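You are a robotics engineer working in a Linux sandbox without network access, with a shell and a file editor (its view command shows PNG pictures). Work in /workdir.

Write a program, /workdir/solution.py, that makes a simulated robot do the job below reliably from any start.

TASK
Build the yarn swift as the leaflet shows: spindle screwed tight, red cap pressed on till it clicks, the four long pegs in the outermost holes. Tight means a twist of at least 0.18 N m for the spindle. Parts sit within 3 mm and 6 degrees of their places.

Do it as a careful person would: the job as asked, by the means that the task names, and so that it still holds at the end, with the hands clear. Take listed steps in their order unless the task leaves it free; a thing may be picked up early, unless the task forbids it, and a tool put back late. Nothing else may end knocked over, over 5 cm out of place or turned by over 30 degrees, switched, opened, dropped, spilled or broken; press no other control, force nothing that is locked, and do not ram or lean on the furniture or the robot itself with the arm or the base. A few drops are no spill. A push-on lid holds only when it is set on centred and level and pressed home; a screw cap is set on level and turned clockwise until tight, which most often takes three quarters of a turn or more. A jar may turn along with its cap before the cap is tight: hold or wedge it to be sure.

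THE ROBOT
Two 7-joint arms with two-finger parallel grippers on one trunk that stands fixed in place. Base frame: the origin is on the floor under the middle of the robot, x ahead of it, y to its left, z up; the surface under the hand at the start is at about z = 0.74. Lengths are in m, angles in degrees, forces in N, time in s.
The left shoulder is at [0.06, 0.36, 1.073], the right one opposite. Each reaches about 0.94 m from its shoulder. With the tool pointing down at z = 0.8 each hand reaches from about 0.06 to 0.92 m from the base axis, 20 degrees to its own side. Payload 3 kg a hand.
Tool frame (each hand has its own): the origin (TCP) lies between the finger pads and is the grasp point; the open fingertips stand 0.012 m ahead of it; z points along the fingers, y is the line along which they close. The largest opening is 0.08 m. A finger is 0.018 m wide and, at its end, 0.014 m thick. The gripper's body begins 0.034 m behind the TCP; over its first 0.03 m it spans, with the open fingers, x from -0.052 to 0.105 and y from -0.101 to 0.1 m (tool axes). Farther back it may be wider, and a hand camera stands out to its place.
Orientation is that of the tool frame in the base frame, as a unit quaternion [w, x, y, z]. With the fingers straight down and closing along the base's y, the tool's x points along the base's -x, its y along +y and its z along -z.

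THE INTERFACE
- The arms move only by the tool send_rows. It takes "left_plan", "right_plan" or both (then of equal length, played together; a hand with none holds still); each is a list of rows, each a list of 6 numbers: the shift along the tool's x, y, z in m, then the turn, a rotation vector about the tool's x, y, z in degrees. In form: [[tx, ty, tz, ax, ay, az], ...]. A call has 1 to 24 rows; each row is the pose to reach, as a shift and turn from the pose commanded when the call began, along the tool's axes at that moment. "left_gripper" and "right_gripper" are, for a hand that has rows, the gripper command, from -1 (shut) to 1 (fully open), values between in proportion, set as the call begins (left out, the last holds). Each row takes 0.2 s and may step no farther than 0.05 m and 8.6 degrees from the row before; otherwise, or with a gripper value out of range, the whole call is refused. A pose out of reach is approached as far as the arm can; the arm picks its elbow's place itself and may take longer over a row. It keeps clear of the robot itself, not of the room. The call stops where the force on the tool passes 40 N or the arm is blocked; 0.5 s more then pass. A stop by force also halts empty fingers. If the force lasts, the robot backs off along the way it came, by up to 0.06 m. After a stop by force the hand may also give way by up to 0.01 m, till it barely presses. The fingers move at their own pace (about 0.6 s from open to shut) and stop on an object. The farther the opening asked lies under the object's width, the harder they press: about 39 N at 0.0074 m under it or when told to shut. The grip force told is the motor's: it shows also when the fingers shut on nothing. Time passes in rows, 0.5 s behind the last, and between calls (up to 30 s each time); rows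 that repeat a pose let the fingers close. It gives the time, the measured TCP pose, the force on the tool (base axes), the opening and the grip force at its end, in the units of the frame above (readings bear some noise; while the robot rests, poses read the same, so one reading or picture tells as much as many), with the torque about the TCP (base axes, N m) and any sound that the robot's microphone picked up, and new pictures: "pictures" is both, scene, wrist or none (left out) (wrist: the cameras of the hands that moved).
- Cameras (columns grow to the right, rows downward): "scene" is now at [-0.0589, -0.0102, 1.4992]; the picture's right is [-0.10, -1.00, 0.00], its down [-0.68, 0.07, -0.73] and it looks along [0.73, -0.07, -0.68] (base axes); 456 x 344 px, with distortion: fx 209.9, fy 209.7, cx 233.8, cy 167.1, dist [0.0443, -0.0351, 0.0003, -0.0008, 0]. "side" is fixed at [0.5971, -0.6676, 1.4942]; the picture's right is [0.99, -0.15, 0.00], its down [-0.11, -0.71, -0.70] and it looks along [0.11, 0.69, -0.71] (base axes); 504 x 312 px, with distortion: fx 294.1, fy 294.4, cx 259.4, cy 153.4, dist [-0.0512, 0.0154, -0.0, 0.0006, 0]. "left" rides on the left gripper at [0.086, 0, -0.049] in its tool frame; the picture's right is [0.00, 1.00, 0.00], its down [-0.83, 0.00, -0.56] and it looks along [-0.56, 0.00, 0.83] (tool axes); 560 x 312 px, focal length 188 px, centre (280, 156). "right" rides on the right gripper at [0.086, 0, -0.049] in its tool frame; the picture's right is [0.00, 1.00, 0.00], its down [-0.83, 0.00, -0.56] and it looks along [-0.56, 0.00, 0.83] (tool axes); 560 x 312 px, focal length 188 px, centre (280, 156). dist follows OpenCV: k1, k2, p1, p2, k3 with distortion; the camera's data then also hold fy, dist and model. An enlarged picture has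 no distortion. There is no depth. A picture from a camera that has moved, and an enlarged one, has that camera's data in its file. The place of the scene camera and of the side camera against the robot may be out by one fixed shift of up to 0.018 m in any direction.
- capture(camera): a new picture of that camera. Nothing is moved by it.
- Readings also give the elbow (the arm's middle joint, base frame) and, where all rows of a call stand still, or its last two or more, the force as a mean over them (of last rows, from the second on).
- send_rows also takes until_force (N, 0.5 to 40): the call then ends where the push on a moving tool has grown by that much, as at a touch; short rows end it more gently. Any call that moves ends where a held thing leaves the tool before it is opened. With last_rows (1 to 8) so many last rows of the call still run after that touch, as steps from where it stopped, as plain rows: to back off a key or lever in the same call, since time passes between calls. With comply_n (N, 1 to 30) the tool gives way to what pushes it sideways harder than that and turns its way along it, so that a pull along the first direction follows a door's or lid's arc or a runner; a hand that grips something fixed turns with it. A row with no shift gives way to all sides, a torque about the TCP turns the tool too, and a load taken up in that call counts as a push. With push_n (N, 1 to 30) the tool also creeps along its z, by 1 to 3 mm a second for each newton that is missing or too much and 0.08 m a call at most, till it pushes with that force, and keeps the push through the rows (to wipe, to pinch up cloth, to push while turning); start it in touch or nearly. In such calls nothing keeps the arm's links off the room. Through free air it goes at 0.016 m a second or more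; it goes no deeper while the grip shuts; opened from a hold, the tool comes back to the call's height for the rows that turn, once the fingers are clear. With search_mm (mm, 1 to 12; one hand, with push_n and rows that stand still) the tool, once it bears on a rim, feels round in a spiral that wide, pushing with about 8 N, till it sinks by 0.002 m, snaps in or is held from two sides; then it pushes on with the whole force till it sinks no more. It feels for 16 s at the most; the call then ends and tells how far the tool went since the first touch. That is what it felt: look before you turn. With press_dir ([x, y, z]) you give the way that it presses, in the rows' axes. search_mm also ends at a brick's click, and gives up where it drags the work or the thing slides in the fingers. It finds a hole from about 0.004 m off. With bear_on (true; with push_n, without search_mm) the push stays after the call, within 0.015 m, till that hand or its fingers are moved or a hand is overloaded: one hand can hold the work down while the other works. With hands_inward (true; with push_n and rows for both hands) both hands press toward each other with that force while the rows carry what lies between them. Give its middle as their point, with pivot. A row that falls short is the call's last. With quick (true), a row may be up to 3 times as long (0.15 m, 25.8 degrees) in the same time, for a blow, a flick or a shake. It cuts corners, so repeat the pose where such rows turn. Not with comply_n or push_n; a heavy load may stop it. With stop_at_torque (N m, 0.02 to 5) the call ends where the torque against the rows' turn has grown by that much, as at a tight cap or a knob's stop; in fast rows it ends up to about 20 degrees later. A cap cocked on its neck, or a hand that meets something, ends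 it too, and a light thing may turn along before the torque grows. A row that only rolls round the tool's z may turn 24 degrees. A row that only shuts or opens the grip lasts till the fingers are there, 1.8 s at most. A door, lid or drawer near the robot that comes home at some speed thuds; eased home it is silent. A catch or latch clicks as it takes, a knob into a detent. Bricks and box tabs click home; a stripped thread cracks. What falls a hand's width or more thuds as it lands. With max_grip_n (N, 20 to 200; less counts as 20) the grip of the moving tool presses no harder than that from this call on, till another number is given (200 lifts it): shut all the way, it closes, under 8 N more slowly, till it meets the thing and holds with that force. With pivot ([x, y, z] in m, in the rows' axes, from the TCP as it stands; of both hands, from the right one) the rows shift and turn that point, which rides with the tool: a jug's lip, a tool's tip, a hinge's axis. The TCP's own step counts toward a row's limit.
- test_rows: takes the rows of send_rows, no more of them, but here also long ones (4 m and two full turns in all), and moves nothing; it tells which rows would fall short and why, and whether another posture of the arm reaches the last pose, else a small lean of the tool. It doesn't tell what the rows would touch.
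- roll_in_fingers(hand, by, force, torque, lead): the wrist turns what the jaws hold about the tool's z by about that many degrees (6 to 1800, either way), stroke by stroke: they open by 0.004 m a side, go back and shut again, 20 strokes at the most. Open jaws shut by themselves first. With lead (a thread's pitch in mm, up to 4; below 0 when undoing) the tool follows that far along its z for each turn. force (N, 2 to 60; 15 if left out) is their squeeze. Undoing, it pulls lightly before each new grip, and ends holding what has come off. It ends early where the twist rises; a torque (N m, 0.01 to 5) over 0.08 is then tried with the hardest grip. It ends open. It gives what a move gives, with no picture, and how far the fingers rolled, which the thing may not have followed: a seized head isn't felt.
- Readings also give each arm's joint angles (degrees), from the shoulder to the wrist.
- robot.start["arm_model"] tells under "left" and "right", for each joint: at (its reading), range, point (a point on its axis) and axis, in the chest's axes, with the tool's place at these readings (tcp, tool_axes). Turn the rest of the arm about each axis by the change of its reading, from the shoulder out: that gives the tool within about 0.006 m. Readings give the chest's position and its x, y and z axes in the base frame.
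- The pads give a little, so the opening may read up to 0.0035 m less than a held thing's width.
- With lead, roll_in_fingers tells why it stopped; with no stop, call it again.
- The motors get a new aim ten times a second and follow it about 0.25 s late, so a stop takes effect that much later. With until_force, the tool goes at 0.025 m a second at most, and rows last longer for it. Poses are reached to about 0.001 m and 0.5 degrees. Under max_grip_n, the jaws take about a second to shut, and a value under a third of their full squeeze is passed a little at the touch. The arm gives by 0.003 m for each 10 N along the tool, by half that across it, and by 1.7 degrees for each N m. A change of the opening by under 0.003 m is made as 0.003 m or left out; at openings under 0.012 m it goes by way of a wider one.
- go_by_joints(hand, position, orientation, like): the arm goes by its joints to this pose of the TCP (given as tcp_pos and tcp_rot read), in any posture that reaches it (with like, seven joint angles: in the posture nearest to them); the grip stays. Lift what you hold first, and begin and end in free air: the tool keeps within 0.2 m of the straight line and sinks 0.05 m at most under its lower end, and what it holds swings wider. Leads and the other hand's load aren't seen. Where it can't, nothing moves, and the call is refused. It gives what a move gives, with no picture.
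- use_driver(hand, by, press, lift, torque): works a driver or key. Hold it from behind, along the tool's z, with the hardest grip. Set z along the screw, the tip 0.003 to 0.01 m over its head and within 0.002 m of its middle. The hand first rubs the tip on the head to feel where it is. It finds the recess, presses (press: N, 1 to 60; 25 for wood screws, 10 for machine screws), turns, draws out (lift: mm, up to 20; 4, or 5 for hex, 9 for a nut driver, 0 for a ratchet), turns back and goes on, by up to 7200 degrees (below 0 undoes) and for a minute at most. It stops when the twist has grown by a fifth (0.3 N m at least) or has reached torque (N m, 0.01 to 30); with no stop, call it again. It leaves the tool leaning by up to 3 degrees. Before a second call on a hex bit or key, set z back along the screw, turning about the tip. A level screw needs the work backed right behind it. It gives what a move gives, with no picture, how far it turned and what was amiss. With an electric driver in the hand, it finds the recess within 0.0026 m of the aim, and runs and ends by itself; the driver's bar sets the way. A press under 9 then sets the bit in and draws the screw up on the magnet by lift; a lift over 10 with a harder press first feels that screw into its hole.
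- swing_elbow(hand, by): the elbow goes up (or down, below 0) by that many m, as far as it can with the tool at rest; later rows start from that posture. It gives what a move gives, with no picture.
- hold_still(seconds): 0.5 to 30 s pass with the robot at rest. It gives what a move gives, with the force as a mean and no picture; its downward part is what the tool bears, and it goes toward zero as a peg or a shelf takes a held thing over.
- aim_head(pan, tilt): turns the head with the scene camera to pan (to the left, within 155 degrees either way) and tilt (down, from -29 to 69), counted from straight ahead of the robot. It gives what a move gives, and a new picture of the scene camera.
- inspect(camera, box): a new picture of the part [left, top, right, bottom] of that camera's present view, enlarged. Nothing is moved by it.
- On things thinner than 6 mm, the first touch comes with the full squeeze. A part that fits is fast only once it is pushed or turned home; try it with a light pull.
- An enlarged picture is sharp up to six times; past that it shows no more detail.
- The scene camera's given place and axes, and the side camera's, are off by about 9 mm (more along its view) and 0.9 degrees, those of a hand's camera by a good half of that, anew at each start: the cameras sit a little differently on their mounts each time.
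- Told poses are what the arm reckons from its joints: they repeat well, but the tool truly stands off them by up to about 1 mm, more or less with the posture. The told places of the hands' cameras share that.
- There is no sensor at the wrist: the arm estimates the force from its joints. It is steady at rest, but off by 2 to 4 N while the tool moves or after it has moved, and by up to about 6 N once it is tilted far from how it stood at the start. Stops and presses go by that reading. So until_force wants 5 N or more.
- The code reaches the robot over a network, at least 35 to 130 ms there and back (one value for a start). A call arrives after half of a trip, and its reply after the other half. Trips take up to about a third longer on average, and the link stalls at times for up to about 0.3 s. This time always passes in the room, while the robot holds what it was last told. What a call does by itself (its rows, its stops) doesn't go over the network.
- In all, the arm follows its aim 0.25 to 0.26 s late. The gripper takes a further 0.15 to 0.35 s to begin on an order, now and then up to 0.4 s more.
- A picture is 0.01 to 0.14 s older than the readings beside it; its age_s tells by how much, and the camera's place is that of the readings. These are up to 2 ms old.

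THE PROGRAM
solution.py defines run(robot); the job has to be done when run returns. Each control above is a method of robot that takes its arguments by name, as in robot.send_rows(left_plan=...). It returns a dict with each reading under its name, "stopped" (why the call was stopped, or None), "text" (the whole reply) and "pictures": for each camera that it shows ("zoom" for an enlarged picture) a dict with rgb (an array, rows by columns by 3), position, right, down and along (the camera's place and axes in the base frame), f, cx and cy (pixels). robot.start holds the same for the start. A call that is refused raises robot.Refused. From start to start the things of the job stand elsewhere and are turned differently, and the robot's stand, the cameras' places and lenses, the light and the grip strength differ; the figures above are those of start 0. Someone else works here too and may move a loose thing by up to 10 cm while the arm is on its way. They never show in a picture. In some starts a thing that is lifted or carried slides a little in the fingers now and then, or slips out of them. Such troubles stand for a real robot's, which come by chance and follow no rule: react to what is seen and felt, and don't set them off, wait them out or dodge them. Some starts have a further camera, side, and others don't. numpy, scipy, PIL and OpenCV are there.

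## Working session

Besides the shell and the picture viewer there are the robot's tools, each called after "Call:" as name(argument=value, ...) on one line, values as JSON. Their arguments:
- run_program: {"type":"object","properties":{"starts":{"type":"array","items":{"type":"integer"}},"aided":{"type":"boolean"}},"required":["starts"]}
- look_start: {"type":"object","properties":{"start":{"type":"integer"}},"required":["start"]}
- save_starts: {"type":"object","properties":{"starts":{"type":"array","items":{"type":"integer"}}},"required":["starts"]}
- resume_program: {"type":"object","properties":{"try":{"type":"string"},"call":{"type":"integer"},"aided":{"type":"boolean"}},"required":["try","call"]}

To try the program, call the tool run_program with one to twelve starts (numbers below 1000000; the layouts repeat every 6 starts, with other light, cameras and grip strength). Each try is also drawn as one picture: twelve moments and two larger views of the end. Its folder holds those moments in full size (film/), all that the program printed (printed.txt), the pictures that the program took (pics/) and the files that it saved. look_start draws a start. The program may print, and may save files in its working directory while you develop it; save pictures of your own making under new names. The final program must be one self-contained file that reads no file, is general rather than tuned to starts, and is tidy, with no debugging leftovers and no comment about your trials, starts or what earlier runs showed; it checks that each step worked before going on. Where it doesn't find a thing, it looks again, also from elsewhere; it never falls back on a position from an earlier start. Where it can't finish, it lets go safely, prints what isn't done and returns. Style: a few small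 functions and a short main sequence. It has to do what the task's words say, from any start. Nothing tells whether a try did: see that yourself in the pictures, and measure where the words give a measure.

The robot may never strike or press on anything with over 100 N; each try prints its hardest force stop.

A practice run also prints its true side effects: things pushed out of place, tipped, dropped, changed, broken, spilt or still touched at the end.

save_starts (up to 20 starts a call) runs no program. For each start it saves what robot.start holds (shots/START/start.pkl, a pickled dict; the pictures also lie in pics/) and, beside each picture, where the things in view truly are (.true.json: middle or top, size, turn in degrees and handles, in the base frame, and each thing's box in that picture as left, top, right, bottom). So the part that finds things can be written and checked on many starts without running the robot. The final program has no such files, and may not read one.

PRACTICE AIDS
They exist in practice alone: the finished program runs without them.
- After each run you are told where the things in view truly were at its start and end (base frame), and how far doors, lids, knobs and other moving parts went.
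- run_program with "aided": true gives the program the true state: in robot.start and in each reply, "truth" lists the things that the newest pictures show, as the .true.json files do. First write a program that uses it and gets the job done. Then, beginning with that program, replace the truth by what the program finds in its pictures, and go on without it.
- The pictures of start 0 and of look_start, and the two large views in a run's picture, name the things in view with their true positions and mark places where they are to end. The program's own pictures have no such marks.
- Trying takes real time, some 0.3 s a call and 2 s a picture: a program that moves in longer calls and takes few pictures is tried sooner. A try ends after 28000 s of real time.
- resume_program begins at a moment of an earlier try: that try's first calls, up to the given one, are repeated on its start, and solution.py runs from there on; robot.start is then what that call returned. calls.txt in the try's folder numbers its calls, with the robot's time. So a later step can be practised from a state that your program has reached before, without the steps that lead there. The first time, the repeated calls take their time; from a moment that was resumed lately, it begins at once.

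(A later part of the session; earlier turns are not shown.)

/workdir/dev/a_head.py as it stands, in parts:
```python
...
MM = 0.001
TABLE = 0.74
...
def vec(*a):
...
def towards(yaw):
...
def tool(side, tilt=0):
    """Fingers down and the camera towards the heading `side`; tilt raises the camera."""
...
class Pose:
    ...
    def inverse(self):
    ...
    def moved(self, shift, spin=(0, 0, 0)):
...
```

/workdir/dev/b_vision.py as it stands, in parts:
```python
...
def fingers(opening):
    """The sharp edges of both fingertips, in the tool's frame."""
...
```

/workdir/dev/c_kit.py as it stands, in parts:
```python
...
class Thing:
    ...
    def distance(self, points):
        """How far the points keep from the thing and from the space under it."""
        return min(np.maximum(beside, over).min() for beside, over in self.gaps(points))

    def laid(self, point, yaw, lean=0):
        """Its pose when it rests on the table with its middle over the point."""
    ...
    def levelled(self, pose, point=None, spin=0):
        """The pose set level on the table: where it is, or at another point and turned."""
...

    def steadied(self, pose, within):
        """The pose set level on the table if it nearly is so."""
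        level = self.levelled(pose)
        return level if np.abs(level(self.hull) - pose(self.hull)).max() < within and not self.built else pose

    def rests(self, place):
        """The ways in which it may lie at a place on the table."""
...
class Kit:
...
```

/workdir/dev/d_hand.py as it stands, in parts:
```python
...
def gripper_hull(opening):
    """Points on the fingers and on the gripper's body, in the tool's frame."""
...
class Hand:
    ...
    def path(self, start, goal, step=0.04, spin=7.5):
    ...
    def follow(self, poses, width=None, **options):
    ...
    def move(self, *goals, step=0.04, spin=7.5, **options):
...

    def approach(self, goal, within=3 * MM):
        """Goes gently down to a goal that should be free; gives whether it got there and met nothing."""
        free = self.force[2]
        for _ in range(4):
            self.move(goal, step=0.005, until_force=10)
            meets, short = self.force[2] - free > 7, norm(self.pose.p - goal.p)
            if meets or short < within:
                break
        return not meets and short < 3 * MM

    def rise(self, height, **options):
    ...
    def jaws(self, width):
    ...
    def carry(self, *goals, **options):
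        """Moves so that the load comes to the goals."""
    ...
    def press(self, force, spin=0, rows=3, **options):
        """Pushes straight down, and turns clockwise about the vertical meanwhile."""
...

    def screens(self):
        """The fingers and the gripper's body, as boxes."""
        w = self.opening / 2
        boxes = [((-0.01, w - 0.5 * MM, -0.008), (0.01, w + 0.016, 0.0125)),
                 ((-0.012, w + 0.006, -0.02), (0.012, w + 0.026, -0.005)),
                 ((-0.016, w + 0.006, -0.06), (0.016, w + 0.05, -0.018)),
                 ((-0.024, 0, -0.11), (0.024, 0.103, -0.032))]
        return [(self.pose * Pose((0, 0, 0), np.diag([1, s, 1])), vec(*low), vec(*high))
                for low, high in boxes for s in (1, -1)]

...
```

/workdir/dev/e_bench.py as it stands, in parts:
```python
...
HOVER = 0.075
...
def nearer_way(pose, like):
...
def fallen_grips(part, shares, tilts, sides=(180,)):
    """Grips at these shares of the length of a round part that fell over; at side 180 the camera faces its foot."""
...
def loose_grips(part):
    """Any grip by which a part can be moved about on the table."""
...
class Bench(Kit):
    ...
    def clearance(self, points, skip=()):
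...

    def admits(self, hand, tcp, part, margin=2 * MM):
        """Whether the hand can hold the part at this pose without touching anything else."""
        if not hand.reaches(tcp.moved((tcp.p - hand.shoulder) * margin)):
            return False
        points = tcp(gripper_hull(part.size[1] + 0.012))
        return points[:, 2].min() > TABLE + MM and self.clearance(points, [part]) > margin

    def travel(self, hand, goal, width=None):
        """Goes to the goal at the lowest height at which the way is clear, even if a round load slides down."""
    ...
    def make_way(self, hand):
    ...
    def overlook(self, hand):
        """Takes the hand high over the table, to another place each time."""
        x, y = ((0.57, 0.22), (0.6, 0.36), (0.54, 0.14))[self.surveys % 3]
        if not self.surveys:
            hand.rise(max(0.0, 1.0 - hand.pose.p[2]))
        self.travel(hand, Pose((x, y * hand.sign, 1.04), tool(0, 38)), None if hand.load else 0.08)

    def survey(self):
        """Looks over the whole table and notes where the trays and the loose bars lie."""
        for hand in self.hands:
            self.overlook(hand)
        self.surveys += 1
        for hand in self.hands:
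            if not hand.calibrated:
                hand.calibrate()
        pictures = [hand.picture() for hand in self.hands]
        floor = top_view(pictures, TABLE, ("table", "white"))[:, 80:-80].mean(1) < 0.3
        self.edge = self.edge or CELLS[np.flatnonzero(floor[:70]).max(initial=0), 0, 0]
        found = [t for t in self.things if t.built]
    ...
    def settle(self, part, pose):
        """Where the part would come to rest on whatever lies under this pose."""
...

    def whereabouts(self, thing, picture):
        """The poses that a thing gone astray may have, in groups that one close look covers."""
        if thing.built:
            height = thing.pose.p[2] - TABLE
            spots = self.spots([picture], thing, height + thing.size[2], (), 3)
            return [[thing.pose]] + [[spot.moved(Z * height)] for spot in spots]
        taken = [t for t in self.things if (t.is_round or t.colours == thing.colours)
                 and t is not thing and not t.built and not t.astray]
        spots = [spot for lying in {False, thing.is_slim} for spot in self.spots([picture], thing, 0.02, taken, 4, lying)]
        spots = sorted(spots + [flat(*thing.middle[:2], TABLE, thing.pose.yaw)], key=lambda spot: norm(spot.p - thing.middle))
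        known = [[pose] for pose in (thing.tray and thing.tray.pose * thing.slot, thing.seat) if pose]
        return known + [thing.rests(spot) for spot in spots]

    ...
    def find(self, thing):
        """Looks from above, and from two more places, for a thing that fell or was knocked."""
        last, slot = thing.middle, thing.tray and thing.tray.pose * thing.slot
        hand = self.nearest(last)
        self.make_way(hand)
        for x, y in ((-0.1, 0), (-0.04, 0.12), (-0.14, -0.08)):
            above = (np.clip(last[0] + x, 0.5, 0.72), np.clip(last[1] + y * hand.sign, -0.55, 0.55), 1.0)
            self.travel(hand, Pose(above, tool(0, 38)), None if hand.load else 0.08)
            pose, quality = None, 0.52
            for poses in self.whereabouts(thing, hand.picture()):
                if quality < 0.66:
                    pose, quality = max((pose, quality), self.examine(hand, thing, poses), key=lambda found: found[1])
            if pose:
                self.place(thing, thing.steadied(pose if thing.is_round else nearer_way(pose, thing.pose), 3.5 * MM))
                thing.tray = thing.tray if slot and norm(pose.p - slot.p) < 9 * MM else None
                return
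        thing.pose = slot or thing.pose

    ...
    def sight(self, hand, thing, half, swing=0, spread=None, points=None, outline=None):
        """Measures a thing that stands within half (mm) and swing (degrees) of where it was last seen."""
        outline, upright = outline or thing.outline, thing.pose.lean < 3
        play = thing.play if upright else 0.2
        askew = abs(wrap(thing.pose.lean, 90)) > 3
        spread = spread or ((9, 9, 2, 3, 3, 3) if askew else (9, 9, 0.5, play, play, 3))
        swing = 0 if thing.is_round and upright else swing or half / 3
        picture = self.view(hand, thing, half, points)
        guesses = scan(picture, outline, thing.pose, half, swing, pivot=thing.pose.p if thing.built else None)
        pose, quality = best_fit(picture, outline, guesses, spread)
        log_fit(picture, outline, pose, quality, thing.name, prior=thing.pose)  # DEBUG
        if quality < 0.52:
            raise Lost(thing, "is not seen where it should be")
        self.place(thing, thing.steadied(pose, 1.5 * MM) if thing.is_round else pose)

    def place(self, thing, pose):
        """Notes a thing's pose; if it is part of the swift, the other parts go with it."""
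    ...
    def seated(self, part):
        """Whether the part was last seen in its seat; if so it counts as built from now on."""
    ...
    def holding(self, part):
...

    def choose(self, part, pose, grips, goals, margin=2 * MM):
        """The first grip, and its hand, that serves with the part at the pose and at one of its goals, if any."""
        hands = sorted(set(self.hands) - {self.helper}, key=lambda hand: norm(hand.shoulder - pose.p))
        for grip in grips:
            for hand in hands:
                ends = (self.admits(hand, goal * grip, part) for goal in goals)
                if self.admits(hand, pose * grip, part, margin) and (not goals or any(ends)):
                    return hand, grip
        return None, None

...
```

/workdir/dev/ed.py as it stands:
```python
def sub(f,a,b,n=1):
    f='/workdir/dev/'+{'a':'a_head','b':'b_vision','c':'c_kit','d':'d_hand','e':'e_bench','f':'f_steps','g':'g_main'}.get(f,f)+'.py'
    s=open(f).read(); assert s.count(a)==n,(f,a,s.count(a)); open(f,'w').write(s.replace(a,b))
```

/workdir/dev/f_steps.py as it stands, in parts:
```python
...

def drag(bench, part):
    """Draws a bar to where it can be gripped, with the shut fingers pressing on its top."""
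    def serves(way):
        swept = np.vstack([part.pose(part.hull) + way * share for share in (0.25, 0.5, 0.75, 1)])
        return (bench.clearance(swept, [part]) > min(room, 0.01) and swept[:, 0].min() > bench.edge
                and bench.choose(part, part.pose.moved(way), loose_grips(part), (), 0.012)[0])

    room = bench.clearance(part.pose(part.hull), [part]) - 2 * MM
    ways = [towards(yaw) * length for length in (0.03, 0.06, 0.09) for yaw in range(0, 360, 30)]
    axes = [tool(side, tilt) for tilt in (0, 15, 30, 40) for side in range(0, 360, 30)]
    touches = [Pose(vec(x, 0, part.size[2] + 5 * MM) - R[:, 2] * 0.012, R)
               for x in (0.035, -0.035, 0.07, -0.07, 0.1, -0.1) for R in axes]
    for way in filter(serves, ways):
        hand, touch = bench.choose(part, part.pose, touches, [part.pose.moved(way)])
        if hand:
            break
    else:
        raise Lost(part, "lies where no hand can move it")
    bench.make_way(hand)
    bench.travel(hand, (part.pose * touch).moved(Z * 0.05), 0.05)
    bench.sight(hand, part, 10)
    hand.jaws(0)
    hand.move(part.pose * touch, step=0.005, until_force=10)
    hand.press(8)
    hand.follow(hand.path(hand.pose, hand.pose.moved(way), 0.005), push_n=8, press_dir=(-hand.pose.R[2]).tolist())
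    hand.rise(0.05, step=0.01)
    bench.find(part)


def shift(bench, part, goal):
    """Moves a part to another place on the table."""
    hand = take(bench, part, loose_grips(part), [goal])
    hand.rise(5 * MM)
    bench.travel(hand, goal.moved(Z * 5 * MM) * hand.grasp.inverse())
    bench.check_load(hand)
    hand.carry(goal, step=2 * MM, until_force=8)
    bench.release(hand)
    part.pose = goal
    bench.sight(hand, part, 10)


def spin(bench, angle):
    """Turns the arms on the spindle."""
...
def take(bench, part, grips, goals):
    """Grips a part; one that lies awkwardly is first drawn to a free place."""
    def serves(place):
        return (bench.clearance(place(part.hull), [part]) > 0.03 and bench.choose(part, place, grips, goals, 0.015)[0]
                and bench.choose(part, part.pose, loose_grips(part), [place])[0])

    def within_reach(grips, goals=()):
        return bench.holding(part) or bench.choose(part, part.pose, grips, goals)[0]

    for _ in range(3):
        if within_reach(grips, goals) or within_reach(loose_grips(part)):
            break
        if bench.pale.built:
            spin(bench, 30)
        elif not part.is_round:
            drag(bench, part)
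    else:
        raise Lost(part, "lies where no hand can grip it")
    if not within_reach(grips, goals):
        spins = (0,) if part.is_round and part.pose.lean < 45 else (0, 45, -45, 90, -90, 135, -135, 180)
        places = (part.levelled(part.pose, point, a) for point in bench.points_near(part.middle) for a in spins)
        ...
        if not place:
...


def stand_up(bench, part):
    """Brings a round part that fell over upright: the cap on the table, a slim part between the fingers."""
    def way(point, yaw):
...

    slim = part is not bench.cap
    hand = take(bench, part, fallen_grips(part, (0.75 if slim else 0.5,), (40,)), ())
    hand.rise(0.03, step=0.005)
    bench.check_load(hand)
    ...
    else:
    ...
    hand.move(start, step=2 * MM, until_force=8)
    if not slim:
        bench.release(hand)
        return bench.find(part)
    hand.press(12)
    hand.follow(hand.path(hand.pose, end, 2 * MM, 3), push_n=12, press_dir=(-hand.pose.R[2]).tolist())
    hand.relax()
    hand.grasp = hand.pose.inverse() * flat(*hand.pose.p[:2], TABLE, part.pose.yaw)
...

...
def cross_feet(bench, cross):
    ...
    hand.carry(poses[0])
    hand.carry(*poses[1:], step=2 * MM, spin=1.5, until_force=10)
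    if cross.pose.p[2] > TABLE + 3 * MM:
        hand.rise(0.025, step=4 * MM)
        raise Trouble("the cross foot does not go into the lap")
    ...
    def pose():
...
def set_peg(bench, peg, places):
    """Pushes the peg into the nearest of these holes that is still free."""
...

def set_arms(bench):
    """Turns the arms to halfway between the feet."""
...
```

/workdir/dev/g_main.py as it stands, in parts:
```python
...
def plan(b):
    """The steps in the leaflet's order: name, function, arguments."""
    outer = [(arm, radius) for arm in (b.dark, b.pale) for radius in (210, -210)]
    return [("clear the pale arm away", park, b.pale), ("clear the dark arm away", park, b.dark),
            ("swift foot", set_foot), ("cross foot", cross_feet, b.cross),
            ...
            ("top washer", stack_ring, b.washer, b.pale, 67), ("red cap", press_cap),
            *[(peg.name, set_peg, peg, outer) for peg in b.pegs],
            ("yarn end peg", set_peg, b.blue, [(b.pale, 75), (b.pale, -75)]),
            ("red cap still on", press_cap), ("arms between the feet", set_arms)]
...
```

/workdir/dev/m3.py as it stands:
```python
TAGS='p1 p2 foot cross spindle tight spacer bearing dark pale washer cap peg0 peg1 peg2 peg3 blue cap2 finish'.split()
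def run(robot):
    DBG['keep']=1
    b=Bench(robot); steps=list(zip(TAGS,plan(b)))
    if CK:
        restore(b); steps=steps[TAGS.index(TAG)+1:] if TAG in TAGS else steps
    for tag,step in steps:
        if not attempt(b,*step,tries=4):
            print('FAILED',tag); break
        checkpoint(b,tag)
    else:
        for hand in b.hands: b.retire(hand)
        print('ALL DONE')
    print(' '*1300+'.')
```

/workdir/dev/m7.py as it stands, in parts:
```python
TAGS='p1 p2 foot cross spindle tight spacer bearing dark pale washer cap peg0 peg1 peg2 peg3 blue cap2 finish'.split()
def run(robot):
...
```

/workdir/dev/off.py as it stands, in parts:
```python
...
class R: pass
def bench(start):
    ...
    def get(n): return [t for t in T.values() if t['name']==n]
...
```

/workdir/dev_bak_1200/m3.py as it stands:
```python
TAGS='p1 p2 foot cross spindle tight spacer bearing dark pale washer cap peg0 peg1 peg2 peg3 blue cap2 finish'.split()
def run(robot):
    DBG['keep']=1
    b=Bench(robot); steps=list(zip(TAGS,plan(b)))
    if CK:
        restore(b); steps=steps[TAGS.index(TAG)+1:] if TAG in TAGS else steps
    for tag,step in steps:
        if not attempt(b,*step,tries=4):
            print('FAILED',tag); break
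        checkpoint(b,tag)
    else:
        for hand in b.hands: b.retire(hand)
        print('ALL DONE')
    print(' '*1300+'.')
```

```bash
cd /workdir; awk '/CHECKPOINT foot/{f=1} /CHECKPOINT cross/{f=0} f' runs/058_start4/printed.txt | sed -e 's/lean //; s/  */ /g' | grep -vE "parts board|peg holder|(dark|pale) arm|stroke" | cut -c1-190; echo; awk '/CHECKPOINT trouble122/{f=1} f' runs/058_start3/printed.txt | sed -e 's/lean //; s/  */ /g' | grep -vE "parts board|peg holder|(dark|pale) arm|stroke" | cut -c1-170 | head -22
```

```text
CHECKPOINT foot 64
 fit 16 cross foot q=0.97 (0.8901 0.2045 0.7396 yaw 1.04 0.30) true [0.89, 0.205] bot 0.740 yaw 1.0 tilt 0
 fit 17 held cross foot q=0.93 (0.6750 0.0288 0.7892 yaw 0.55 0.44) true [0.676, 0.029] bot 0.789 yaw 1.0 tilt 1
 fit 18 held cross foot q=0.94 (0.6742 0.0297 0.7697 yaw 0.54 0.33) true [0.675, 0.03] bot 0.770 yaw 1.0 tilt 0
 fit 19 swift foot q=0.83 (0.6737 -0.0303 0.7386 yaw 89.98 0.40) true [0.675, -0.03] bot 0.740 yaw -90.0 tilt 0
 #85 t=164 l p=[ 0.648 -0.0205 0.7654] F=[-0.4 1. 0.4] T=[-0.24, 0.0, 0.08] op=0.0397 {'until_force': 10} ['stopped in row 18 (left hand): touch']
cross foot: the cross foot does not go into the lap
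CHECKPOINT trouble86 86
 fit 30 swift foot q=0.93 (0.6796 -0.0210 0.7392 yaw 89.75 0.31) true [0.68, -0.021] bot 0.740 yaw -90.0 tilt 0 find
 fit 31 held cross foot q=0.93 (0.6792 0.0386 0.7882 yaw -0.50 2.47) true [0.681, 0.039] bot 0.784 yaw 0.0 tilt 3
 fit 32 held cross foot q=0.94 (0.6800 0.0394 0.7697 yaw 0.02 0.27) true [0.681, 0.04] bot 0.770 yaw 0.0 tilt 1
 fit 33 swift foot q=0.81 (0.6788 -0.0209 0.7388 yaw 89.54 0.51) true [0.68, -0.021] bot 0.740 yaw -90.0 tilt 0
 #120 t=231 l p=[ 0.6533 -0.0106 0.7662] F=[-0.5 1. 0.2] T=[-0.14, -0.05, -0.05] op=0.0397 {'until_force': 10} ['stopped in row 19 (left hand): touch']
cross foot: the cross foot does not go into the lap
CHECKPOINT trouble121 121
 fit 34 held cross foot q=0.94 (0.8899 0.2047 0.7799 yaw 1.11 0.63) true [0.891, 0.205] bot 0.781 yaw 1.0 tilt 1
cross foot: the cross foot slipped out of the fingers
CHECKPOINT trouble123 123
 fit 39 cross foot q=0.76 (0.8914 0.2089 0.7400 yaw 3.48 1.07) true [0.891, 0.208] bot 0.740 yaw 4.0 tilt 0 ['0.42', '0.76']
 fit 40 cross foot q=0.00 (0.8648 0.2073 0.7400 yaw 3.56 1.31) true [0.891, 0.208] bot 0.740 yaw 4.0 tilt 0 ['0.00', '0.00']
 fit 41 swift foot q=0.93 (0.6852 -0.0117 0.7393 yaw 89.79 0.22) true [0.686, -0.012] bot 0.740 yaw -90.0 tilt 0 find
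 fit 42 cross foot q=0.97 (0.8907 0.2078 0.7397 yaw 3.28 0.25) true [0.891, 0.208] bot 0.740 yaw 4.0 tilt 0
 fit 43 held cross foot q=0.93 (0.6853 0.0480 0.7894 yaw -0.11 0.40) true [0.686, 0.049] bot 0.790 yaw 0.0 tilt 0
 fit 44 held cross foot q=0.94 (0.6849 0.0483 0.7700 yaw -0.01 0.41) true [0.686, 0.049] bot 0.771 yaw 0.0 tilt 0
 fit 45 swift foot q=0.82 (0.6845 -0.0118 0.7388 yaw 89.46 0.43) true [0.686, -0.012] bot 0.740 yaw -90.0 tilt 0
 fit 46 cross foot q=0.92 (0.6936 -0.0024 0.7395 yaw -0.12 0.27) true [0.694, -0.003] bot 0.740 yaw 0.0 tilt 0

CHECKPOINT trouble122 122
 fit 44 cross foot q=0.97 (0.6672 -0.0117 0.7400 yaw 0.56 0.06) true [0.666, -0.008] bot 0.740 yaw 0.0 tilt 0 find
 fit 45 spindle q=0.13 (0.7543 -0.2105 0.7638 yaw -89.30 0.82) true [0.805, -0.093] bot 0.737 yaw -90.0 tilt 90 find
 fit 46 spindle q=0.20 (0.6893 -0.1108 0.7546 yaw 88.16 89.04) true [0.805, -0.093] bot 0.737 yaw -90.0 tilt 90 find
 fit 47 spindle q=0.63 (0.7673 -0.0965 0.7537 yaw 0.85 89.41) true [0.805, -0.093] bot 0.737 yaw -90.0 tilt 90 find
 fit 48 spindle q=0.64 (0.7670 -0.0961 0.7542 yaw -1.02 89.89) true [0.805, -0.093] bot 0.737 yaw -90.0 tilt 90 find
 fit 49 spindle q=0.21 (0.5452 -0.0520 0.7552 yaw 89.65 89.10) true [0.805, -0.093] bot 0.737 yaw -90.0 tilt 90 find
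 fit 50 spindle q=0.27 (0.8701 -0.3288 0.7550 yaw -99.98 90.52) true [0.805, -0.093] bot 0.737 yaw -90.0 tilt 90 find
 fit 51 spindle q=0.27 (0.8174 -0.3472 0.8000 yaw -166.30 114.00) true [0.805, -0.093] bot 0.737 yaw -90.0 tilt 90 find
 fit 52 spindle q=0.59 (0.7648 -0.0938 0.7550 yaw -179.95 90.05) true [0.805, -0.093] bot 0.737 yaw -90.0 tilt 90
 fit 53 held spindle q=0.82 (0.6134 -0.0902 0.7554 yaw -135.57 87.50) true [0.584, -0.12] bot 0.740 yaw 135.0 tilt 90
 fit 54 spindle q=0.87 (0.6036 -0.0868 0.7548 yaw 48.57 90.09) true [0.578, -0.116] bot 0.736 yaw 138.0 tilt 90
 fit 55 spindle q=0.85 (0.6048 -0.0861 0.7544 yaw 47.96 90.10) true [0.578, -0.116] bot 0.736 yaw 138.0 tilt 90
 fit 56 held spindle q=0.85 (0.6054 -0.0865 0.7841 yaw 47.81 90.14) true [0.578, -0.116] bot 0.766 yaw 138.0 tilt 90
 fit 57 held spindle q=0.23 (0.5836 -0.0283 0.7710 yaw -83.35 1.38) true [0.58, -0.013] bot 0.758 yaw -163.0 tilt 50
 fit 58 held spindle q=0.40 (0.5845 -0.0301 0.7631 yaw -83.35 10.48) true [0.58, -0.013] bot 0.758 yaw -163.0 tilt 50 wide
spindle set in: the spindle is not seen in the fingers
CHECKPOINT trouble184 184
 fit 59 held spindle q=0.23 (0.6043 -0.0861 0.7937 yaw 60.62 90.75) true [0.586, -0.106] bot 0.767 yaw 126.0 tilt 140
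 fit 60 held spindle q=0.51 (0.6236 -0.0656 0.8075 yaw -134.66 86.63) true [0.586, -0.106] bot 0.768 yaw 126.0 tilt 140 wide
 fit 61 held spindle q=0.86 (0.6043 -0.0864 0.8395 yaw 48.46 139.32) true [0.586, -0.106] bot 0.768 yaw 126.0 tilt 140 wide
 eased 0 20.1:0 19.5:0 18.8:-0 18.6:-0 17.4:0 16.2:0 15.6:-1 14.7:1 14.4:0 13.1:-1 12.1:-0 11.2:-1 10.9:0 9.5:0 8.5:-0 6.8:-0 4.8:1 3.1:1 1.1:1 -0.3:1
```

```bash
cd /workdir; cat > /tmp/e5.py <<'E'
exec(open('/workdir/dev/ed.py').read())
# snapping to whatever lies beneath
sub('c','''    def steadied(self, pose, within):
        """The pose set level on the table if it nearly is so."""
        level = self.levelled(pose)
        return level if np.abs(level(self.hull) - pose(self.hull)).max() < within and not self.built else pose

''','')
sub('e','''    def whereabouts(self''','''    def steadied(self, part, pose, within):
        """A loose part's measured pose, set down on what lies under it if it nearly rests there."""
        rest = pose if part.built else self.settle(part, part.levelled(pose))
        return rest if np.abs(rest(part.hull) - pose(part.hull)).max() < within else pose

    def whereabouts(self''')
sub('e','''                self.place(thing, thing.steadied(pose if thing.is_round else nearer_way(pose, thing.pose), 3.5 * MM))
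''','''                self.place(thing, self.steadied(thing, pose if thing.is_round else nearer_way(pose, thing.pose), 6 * MM))
''')
sub('e','''thing.steadied(pose, 1.5 * MM) if thing.is_round else pose)''','''self.steadied(thing, pose, 2 * MM) if thing.is_round and not thing.tray else pose)''')
sub('c','return min(np.maximum(beside, over).min() for','return min(np.maximum(beside, over + MM).min() for')
# admits with a width
sub('e','''    def admits(self, hand, tcp, part, margin=2 * MM):''','''    def admits(self, hand, tcp, part, margin=2 * MM, shut=False):''')
sub('e','''tcp(gripper_hull(part.size[1] + 0.012))''','''tcp(gripper_hull(0 if shut else part.size[1] + 0.012))''')
sub('e','''    def choose(self, part, pose, grips, goals, margin=2 * MM):''','''    def choose(self, part, pose, grips, goals, margin=2 * MM, shut=False):''')
sub('e','''(self.admits(hand, goal * grip, part) for goal in goals)''','''(self.admits(hand, goal * grip, part, shut=shut) for goal in goals)''')
sub('e','''self.admits(hand, pose * grip, part, margin) and''','''self.admits(hand, pose * grip, part, margin, shut) and''')
# overlook
sub('e','(0.54, 0.14))','(0.53, 0.28))')
sub('e','''        for hand in self.hands:
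            self.overlook(hand)''','''        for hand in sorted(self.hands, key=lambda hand: hand.sign * hand.pose.p[1]):
            self.overlook(hand)''')
# approach options, lap
sub('d','''    def approach(self, goal, within=3 * MM):''','''    def approach(self, goal, within=3 * MM, step=0.005):''')
sub('d','''self.move(goal, step=0.005, until_force=10)
            meets''','''self.move(goal, step=step, spin=step * 750, until_force=10)
            meets''')
sub('f','''    hand.carry(*poses[1:], step=2 * MM, spin=1.5, until_force=10)
    if cross.pose.p[2] > TABLE + 3 * MM:
''','''    for pose in poses[1:]:
        if not hand.approach(pose * hand.grasp.inverse(), 1.5 * MM, 2 * MM):
            break
    if cross.pose.p[2] > TABLE + 3 * MM:
''')
s=open('/workdir/dev/f_steps.py').read()
a=s.index('def drag('); b=s.index('def shift(')
s=s[:a]+'''def drag(bench, part):
    """Draws a part to where it can be gripped, with the shut fingers on its top; gives whether there was a way."""
    def serves(way):
        swept = np.vstack([hull + way * share for share in (0.25, 0.5, 0.75, 1)])
        return (bench.clearance(swept, [part]) > min(room, 0.01) and swept[:, 0].min() > bench.edge
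                and bench.choose(part, part.pose.moved(way), loose_grips(part), (), 0.012)[0])

    hull = part.pose(part.hull)
    room = bench.clearance(hull, [part]) - 2 * MM
    ways = [towards(yaw) * length for length in (0.03, 0.06, 0.09) for yaw in range(0, 360, 30)]
    tops = [vec(*part.pose((x, 0, part.size[2] / 2))[:2], hull[:, 2].max() + 5 * MM)
            for x in ((0,) if part.is_round else (0.035, -0.035, 0.07, -0.07, 0.1, -0.1))]
    axes = [tool(side, tilt) for tilt in (0, 15, 30, 40) for side in range(0, 360, 15)]
    touches = [part.pose.inverse() * Pose(top - R[:, 2] * 0.012, R) for top in tops for R in axes]
    if not bench.choose(part, part.pose, touches, (), shut=True)[0]:
        return False
    for way in filter(serves, ways):
        hand, touch = bench.choose(part, part.pose, touches, [part.pose.moved(way)], shut=True)
        if hand:
            bench.make_way(hand)
            bench.travel(hand, (part.pose * touch).moved(Z * HOVER), 0.04)
            shift = -part.middle
            goal = part.pose * touch
            bench.sight(hand, part, 10)
            hand.jaws(0)
            hand.approach(goal.moved(shift + part.middle))
            hand.press(8)
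            hand.slide(hand.pose.moved(way), 8)
            hand.rise(HOVER, step=0.01)
            bench.find(part)
            return True
    return False


'''.replace('''            shift = -part.middle
            goal = part.pose * touch
''','').replace('goal.moved(shift + part.middle)','part.pose * touch')+s[b:]
open('/workdir/dev/f_steps.py','w').write(s)
sub('d','''    def screens(self):
        """The fingers''','''    def slide(self, goal, force):
        """Moves slowly while it keeps pushing down."""
        return self.move(goal, step=2.5 * MM, spin=3, push_n=force, press_dir=(-self.pose.R[2]).tolist())

    def screens(self):
        """The fingers''')
sub('f','''    for _ in range(3):
        if within_reach(grips, goals) or within_reach(loose_grips(part)):
            break
        if bench.pale.built:
            spin(bench, 30)
        elif not part.is_round:
            drag(bench, part)
''','''    for _ in range(4):
        if within_reach(grips, goals) or within_reach(loose_grips(part)):
            break
        if not drag(bench, part) and bench.pale.built:
            spin(bench, 25)
''')
sub('f','''    """Brings a round part that fell over upright: the cap on the table, a slim part between the fingers."""''',
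'''    """Brings a round part that fell over upright: a peg between the fingers, any other on the table."""''')
sub('f','''    slim = part is not bench.cap
    hand = take(bench, part, fallen_grips(part, (0.75 if slim else 0.5,), (40,)), ())
''','''    share, tilt = {bench.cap: (0.5, 40), bench.spindle: (0.8, 45)}.get(part, (0.75, 40))
    hand = take(bench, part, fallen_grips(part, (share,), (tilt,)), ())
''')
sub('f','''    if not slim:
''','''    if part not in bench.rotor:
''')
sub('f','''    hand.follow(hand.path(hand.pose, end, 2 * MM, 3), push_n=12, press_dir=(-hand.pose.R[2]).tolist())
''','''    hand.slide(end, 12)
''')
sub('f','''def set_arms(bench):''','''def set_skein_pegs(bench):
    """Sets the long pegs in the outermost holes; one that fell over comes last."""
    holes = [(arm, radius) for arm in (bench.dark, bench.pale) for radius in (210, -210)]
    while loose := [peg for peg in bench.pegs if not bench.seated(peg)]:
        set_peg(bench, min(loose, key=lambda peg: (not bench.holding(peg), peg.pose.lean > 20)), holes)


def set_arms(bench):''')
sub('g','''    outer = [(arm, radius) for arm in (b.dark, b.pale) for radius in (210, -210)]
''','')
sub('g','''            *[(peg.name, set_peg, peg, outer) for peg in b.pegs],
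''','''            ("skein pegs", set_skein_pegs),
''')
sub('g','tries=6','tries=8')
E
python /tmp/e5.py; sed -i 's/peg0 peg1 peg2 peg3/pegs/' dev/m3.py dev/m5.py; sed -i 's/tries=4/tries=5/' dev/m3.py; cat dev/m3.py dev/m6.py > dev/m7.py; dev/mk.sh dev/m7.py; grep -n "def stand_up" -A32 dev/f_steps.py; python - <<'E'
exec(open('/workdir/dev/off.py').read())
k=Kit()
for part,share,tilt in ((k.cap,.5,40),(k.spindle,.8,45),(k.pegs[0],.75,40),(k.blue,.75,40)):
    part.pose=part.laid(vec(.7,0,TABLE),0,90)
    for g in fallen_grips(part,(share,),(tilt,)):
        low=(part.pose*g)(gripper_hull(part.size[1]+.012))[:,2].min()-TABLE
        hull=g(gripper_hull(part.size[1]))
        lean=next(a for a in range(0,180,3) if part.laid(Z*0,0,a)(hull)[:,2].min()>2*MM)
        print(part.name,'low %.1f'%(low/MM),'lean',lean)
E
```

```text
97:def stand_up(bench, part):
98-    """Brings a round part that fell over upright: a peg between the fingers, any other on the table."""
99-    def way(point, yaw):
100-        """The tool's poses with the part's foot on the table: tilted back as far as it goes, and upright."""
101-        start = part.laid(point, yaw, lean)
102-        return start * hand.grasp.inverse(), Pose(start.p + Z * (height + 8 * MM), tool(yaw + 180))
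103-
104-    share, tilt = {bench.cap: (0.5, 40), bench.spindle: (0.8, 45)}.get(part, (0.75, 40))
105-    hand = take(bench, part, fallen_grips(part, (share,), (tilt,)), ())
106-    hand.rise(0.03, step=0.005)
107-    bench.check_load(hand)
108-    hull, height = hand.grasp.inverse()(gripper_hull(hand.opening)), hand.grasp.inverse()(Z * 8 * MM)[2]
109-    lean = next(a for a in range(0, 180, 3) if part.laid(Z * 0, 0, a)(hull)[:, 2].min() > 2 * MM)
110-    for point in bench.points_near(part.middle):
111-        start, end = way(point, heading(point - hand.shoulder) + 135 * hand.sign + 180)
112-        if all(bench.admits(hand, pose.moved(Z * 2 * MM), part, 0.02) for pose in (start, end)):
113-            break
114-    else:
115-        raise Trouble(f"no room to stand the {part.name} up")
116-    bench.travel(hand, start.moved(Z * 8 * MM))
117-    hand.move(start, step=2 * MM, until_force=8)
118-    if part not in bench.rotor:
119-        bench.release(hand)
120-        return bench.find(part)
121-    hand.press(12)
122-    hand.slide(end, 12)
123-    hand.relax()
124-    hand.grasp = hand.pose.inverse() * flat(*hand.pose.p[:2], TABLE, part.pose.yaw)
125-    hand.rise(0.03, step=0.005)
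126-    bench.check_load(hand)
127-
128-
129-def set_upright(bench, part):
red cap low 1.5 lean 24
red cap low 3.8 lean 21
red cap low 5.7 lean 21
red cap low 8.0 lean 21
spindle low 3.7 lean 0
spindle low 5.8 lean 0
spindle low 7.6 lean 0
spindle low 9.7 lean 0
skein peg 1 low -4.5 lean 0
skein peg 1 low -2.2 lean 0
skein peg 1 low -0.3 lean 0
skein peg 1 low 2.0 lean 0
yarn end peg low -5.0 lean 12
yarn end peg low -2.7 lean 9
yarn end peg low -0.8 lean 9
yarn end peg low 1.5 lean 9
```

```bash
cd /workdir; ls dev; wc -l dev/[a-g]_*.py; cat dev/mk.sh; cat dev/m3.py; cat dev/m6.py
```

```text
a_head.py
b_vision.py
base.py
c_kit.py
d_hand.py
dbg.py
e_bench.py
ed.py
f_steps.py
fing.pkl
g_main.py
kin.py
m1.py
m2.py
m3.py
m4.py
m5.py
m6.py
m7.py
mk.sh
mont.py
mounts.pkl
off.py
p.sh
q.sh
s.sh
show2.py
showlog.py
stats.py
t_a.py
t_b.py
t_cal.py
t_cal2.py
t_cal3.py
t_cap.py
t_col.py
t_dim.py
t_fing.py
t_fing2.py
t_fit.py
t_held.py
t_id.py
t_ik.py
t_ik2.py
t_moved.py
t_moved2.py
t_peg.py
t_reach.py
t_sp.py
t_surv.py
t_sw.py
vis.py
   93 dev/a_head.py
  282 dev/b_vision.py
   88 dev/c_kit.py
  211 dev/d_hand.py
  373 dev/e_bench.py
  466 dev/f_steps.py
   58 dev/g_main.py
 1571 total
#!/bin/bash
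# usage: mk.sh main.py [run tag] -> debug build
cd /workdir; cat dev/a_head.py dev/b_vision.py dev/c_kit.py dev/d_hand.py dev/e_bench.py dev/f_steps.py dev/g_main.py dev/dbg.py $1 > solution.py
if [ -n "$2" ]; then f=$(ls runs/$2*/ck_$3.pkl | head -1); echo "TAG='$3'; CK='$(base64 -w0 $f)'" >> solution.py; python -c "import pickle;print('$f',pickle.load(open('$f','rb'))['calls'])"; else echo "CK=None" >> solution.py; fi
python -m py_compile solution.py
TAGS='p1 p2 foot cross spindle tight spacer bearing dark pale washer cap pegs blue cap2 finish'.split()
def run(robot):
    DBG['keep']=1
    b=Bench(robot); steps=list(zip(TAGS,plan(b)))
    if CK:
        restore(b); steps=steps[TAGS.index(TAG)+1:] if TAG in TAGS else steps
    for tag,step in steps:
        if not attempt(b,*step,tries=5):
            print('FAILED',tag); break
        checkpoint(b,tag)
    else:
        for hand in b.hands: b.retire(hand)
        print('ALL DONE')
    print(' '*1300+'.')
_travel=Bench.travel
DROP=['spindle','spacer ring','bearing washer','top washer','red cap','skein peg 2','yarn end peg']
def dropping(self,hand,goal,width=None):
    if hand.load and DROP and hand.load.name==DROP[0]:
        DROP.pop(0); f=DBG['rng'].uniform(0.35,0.8)
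        mid=Pose(hand.pose.p+(goal.p-hand.pose.p)*(f,f,0)+Z*0.01,hand.pose.R)
        _travel(self,hand,mid); part,hand.load=hand.load,None
        hand.jaws(part.size[1]+0.012); hand.call('hold_still',seconds=2)
        raise Lost(part,'test drop %.2f'%f)
    return _travel(self,hand,goal,width)
Bench.travel=dropping
_run=run
def run(robot):
    DBG['rng']=np.random.default_rng(int(robot.start['pictures']['scene']['rgb'].sum())%1000)
    _run(robot)
```

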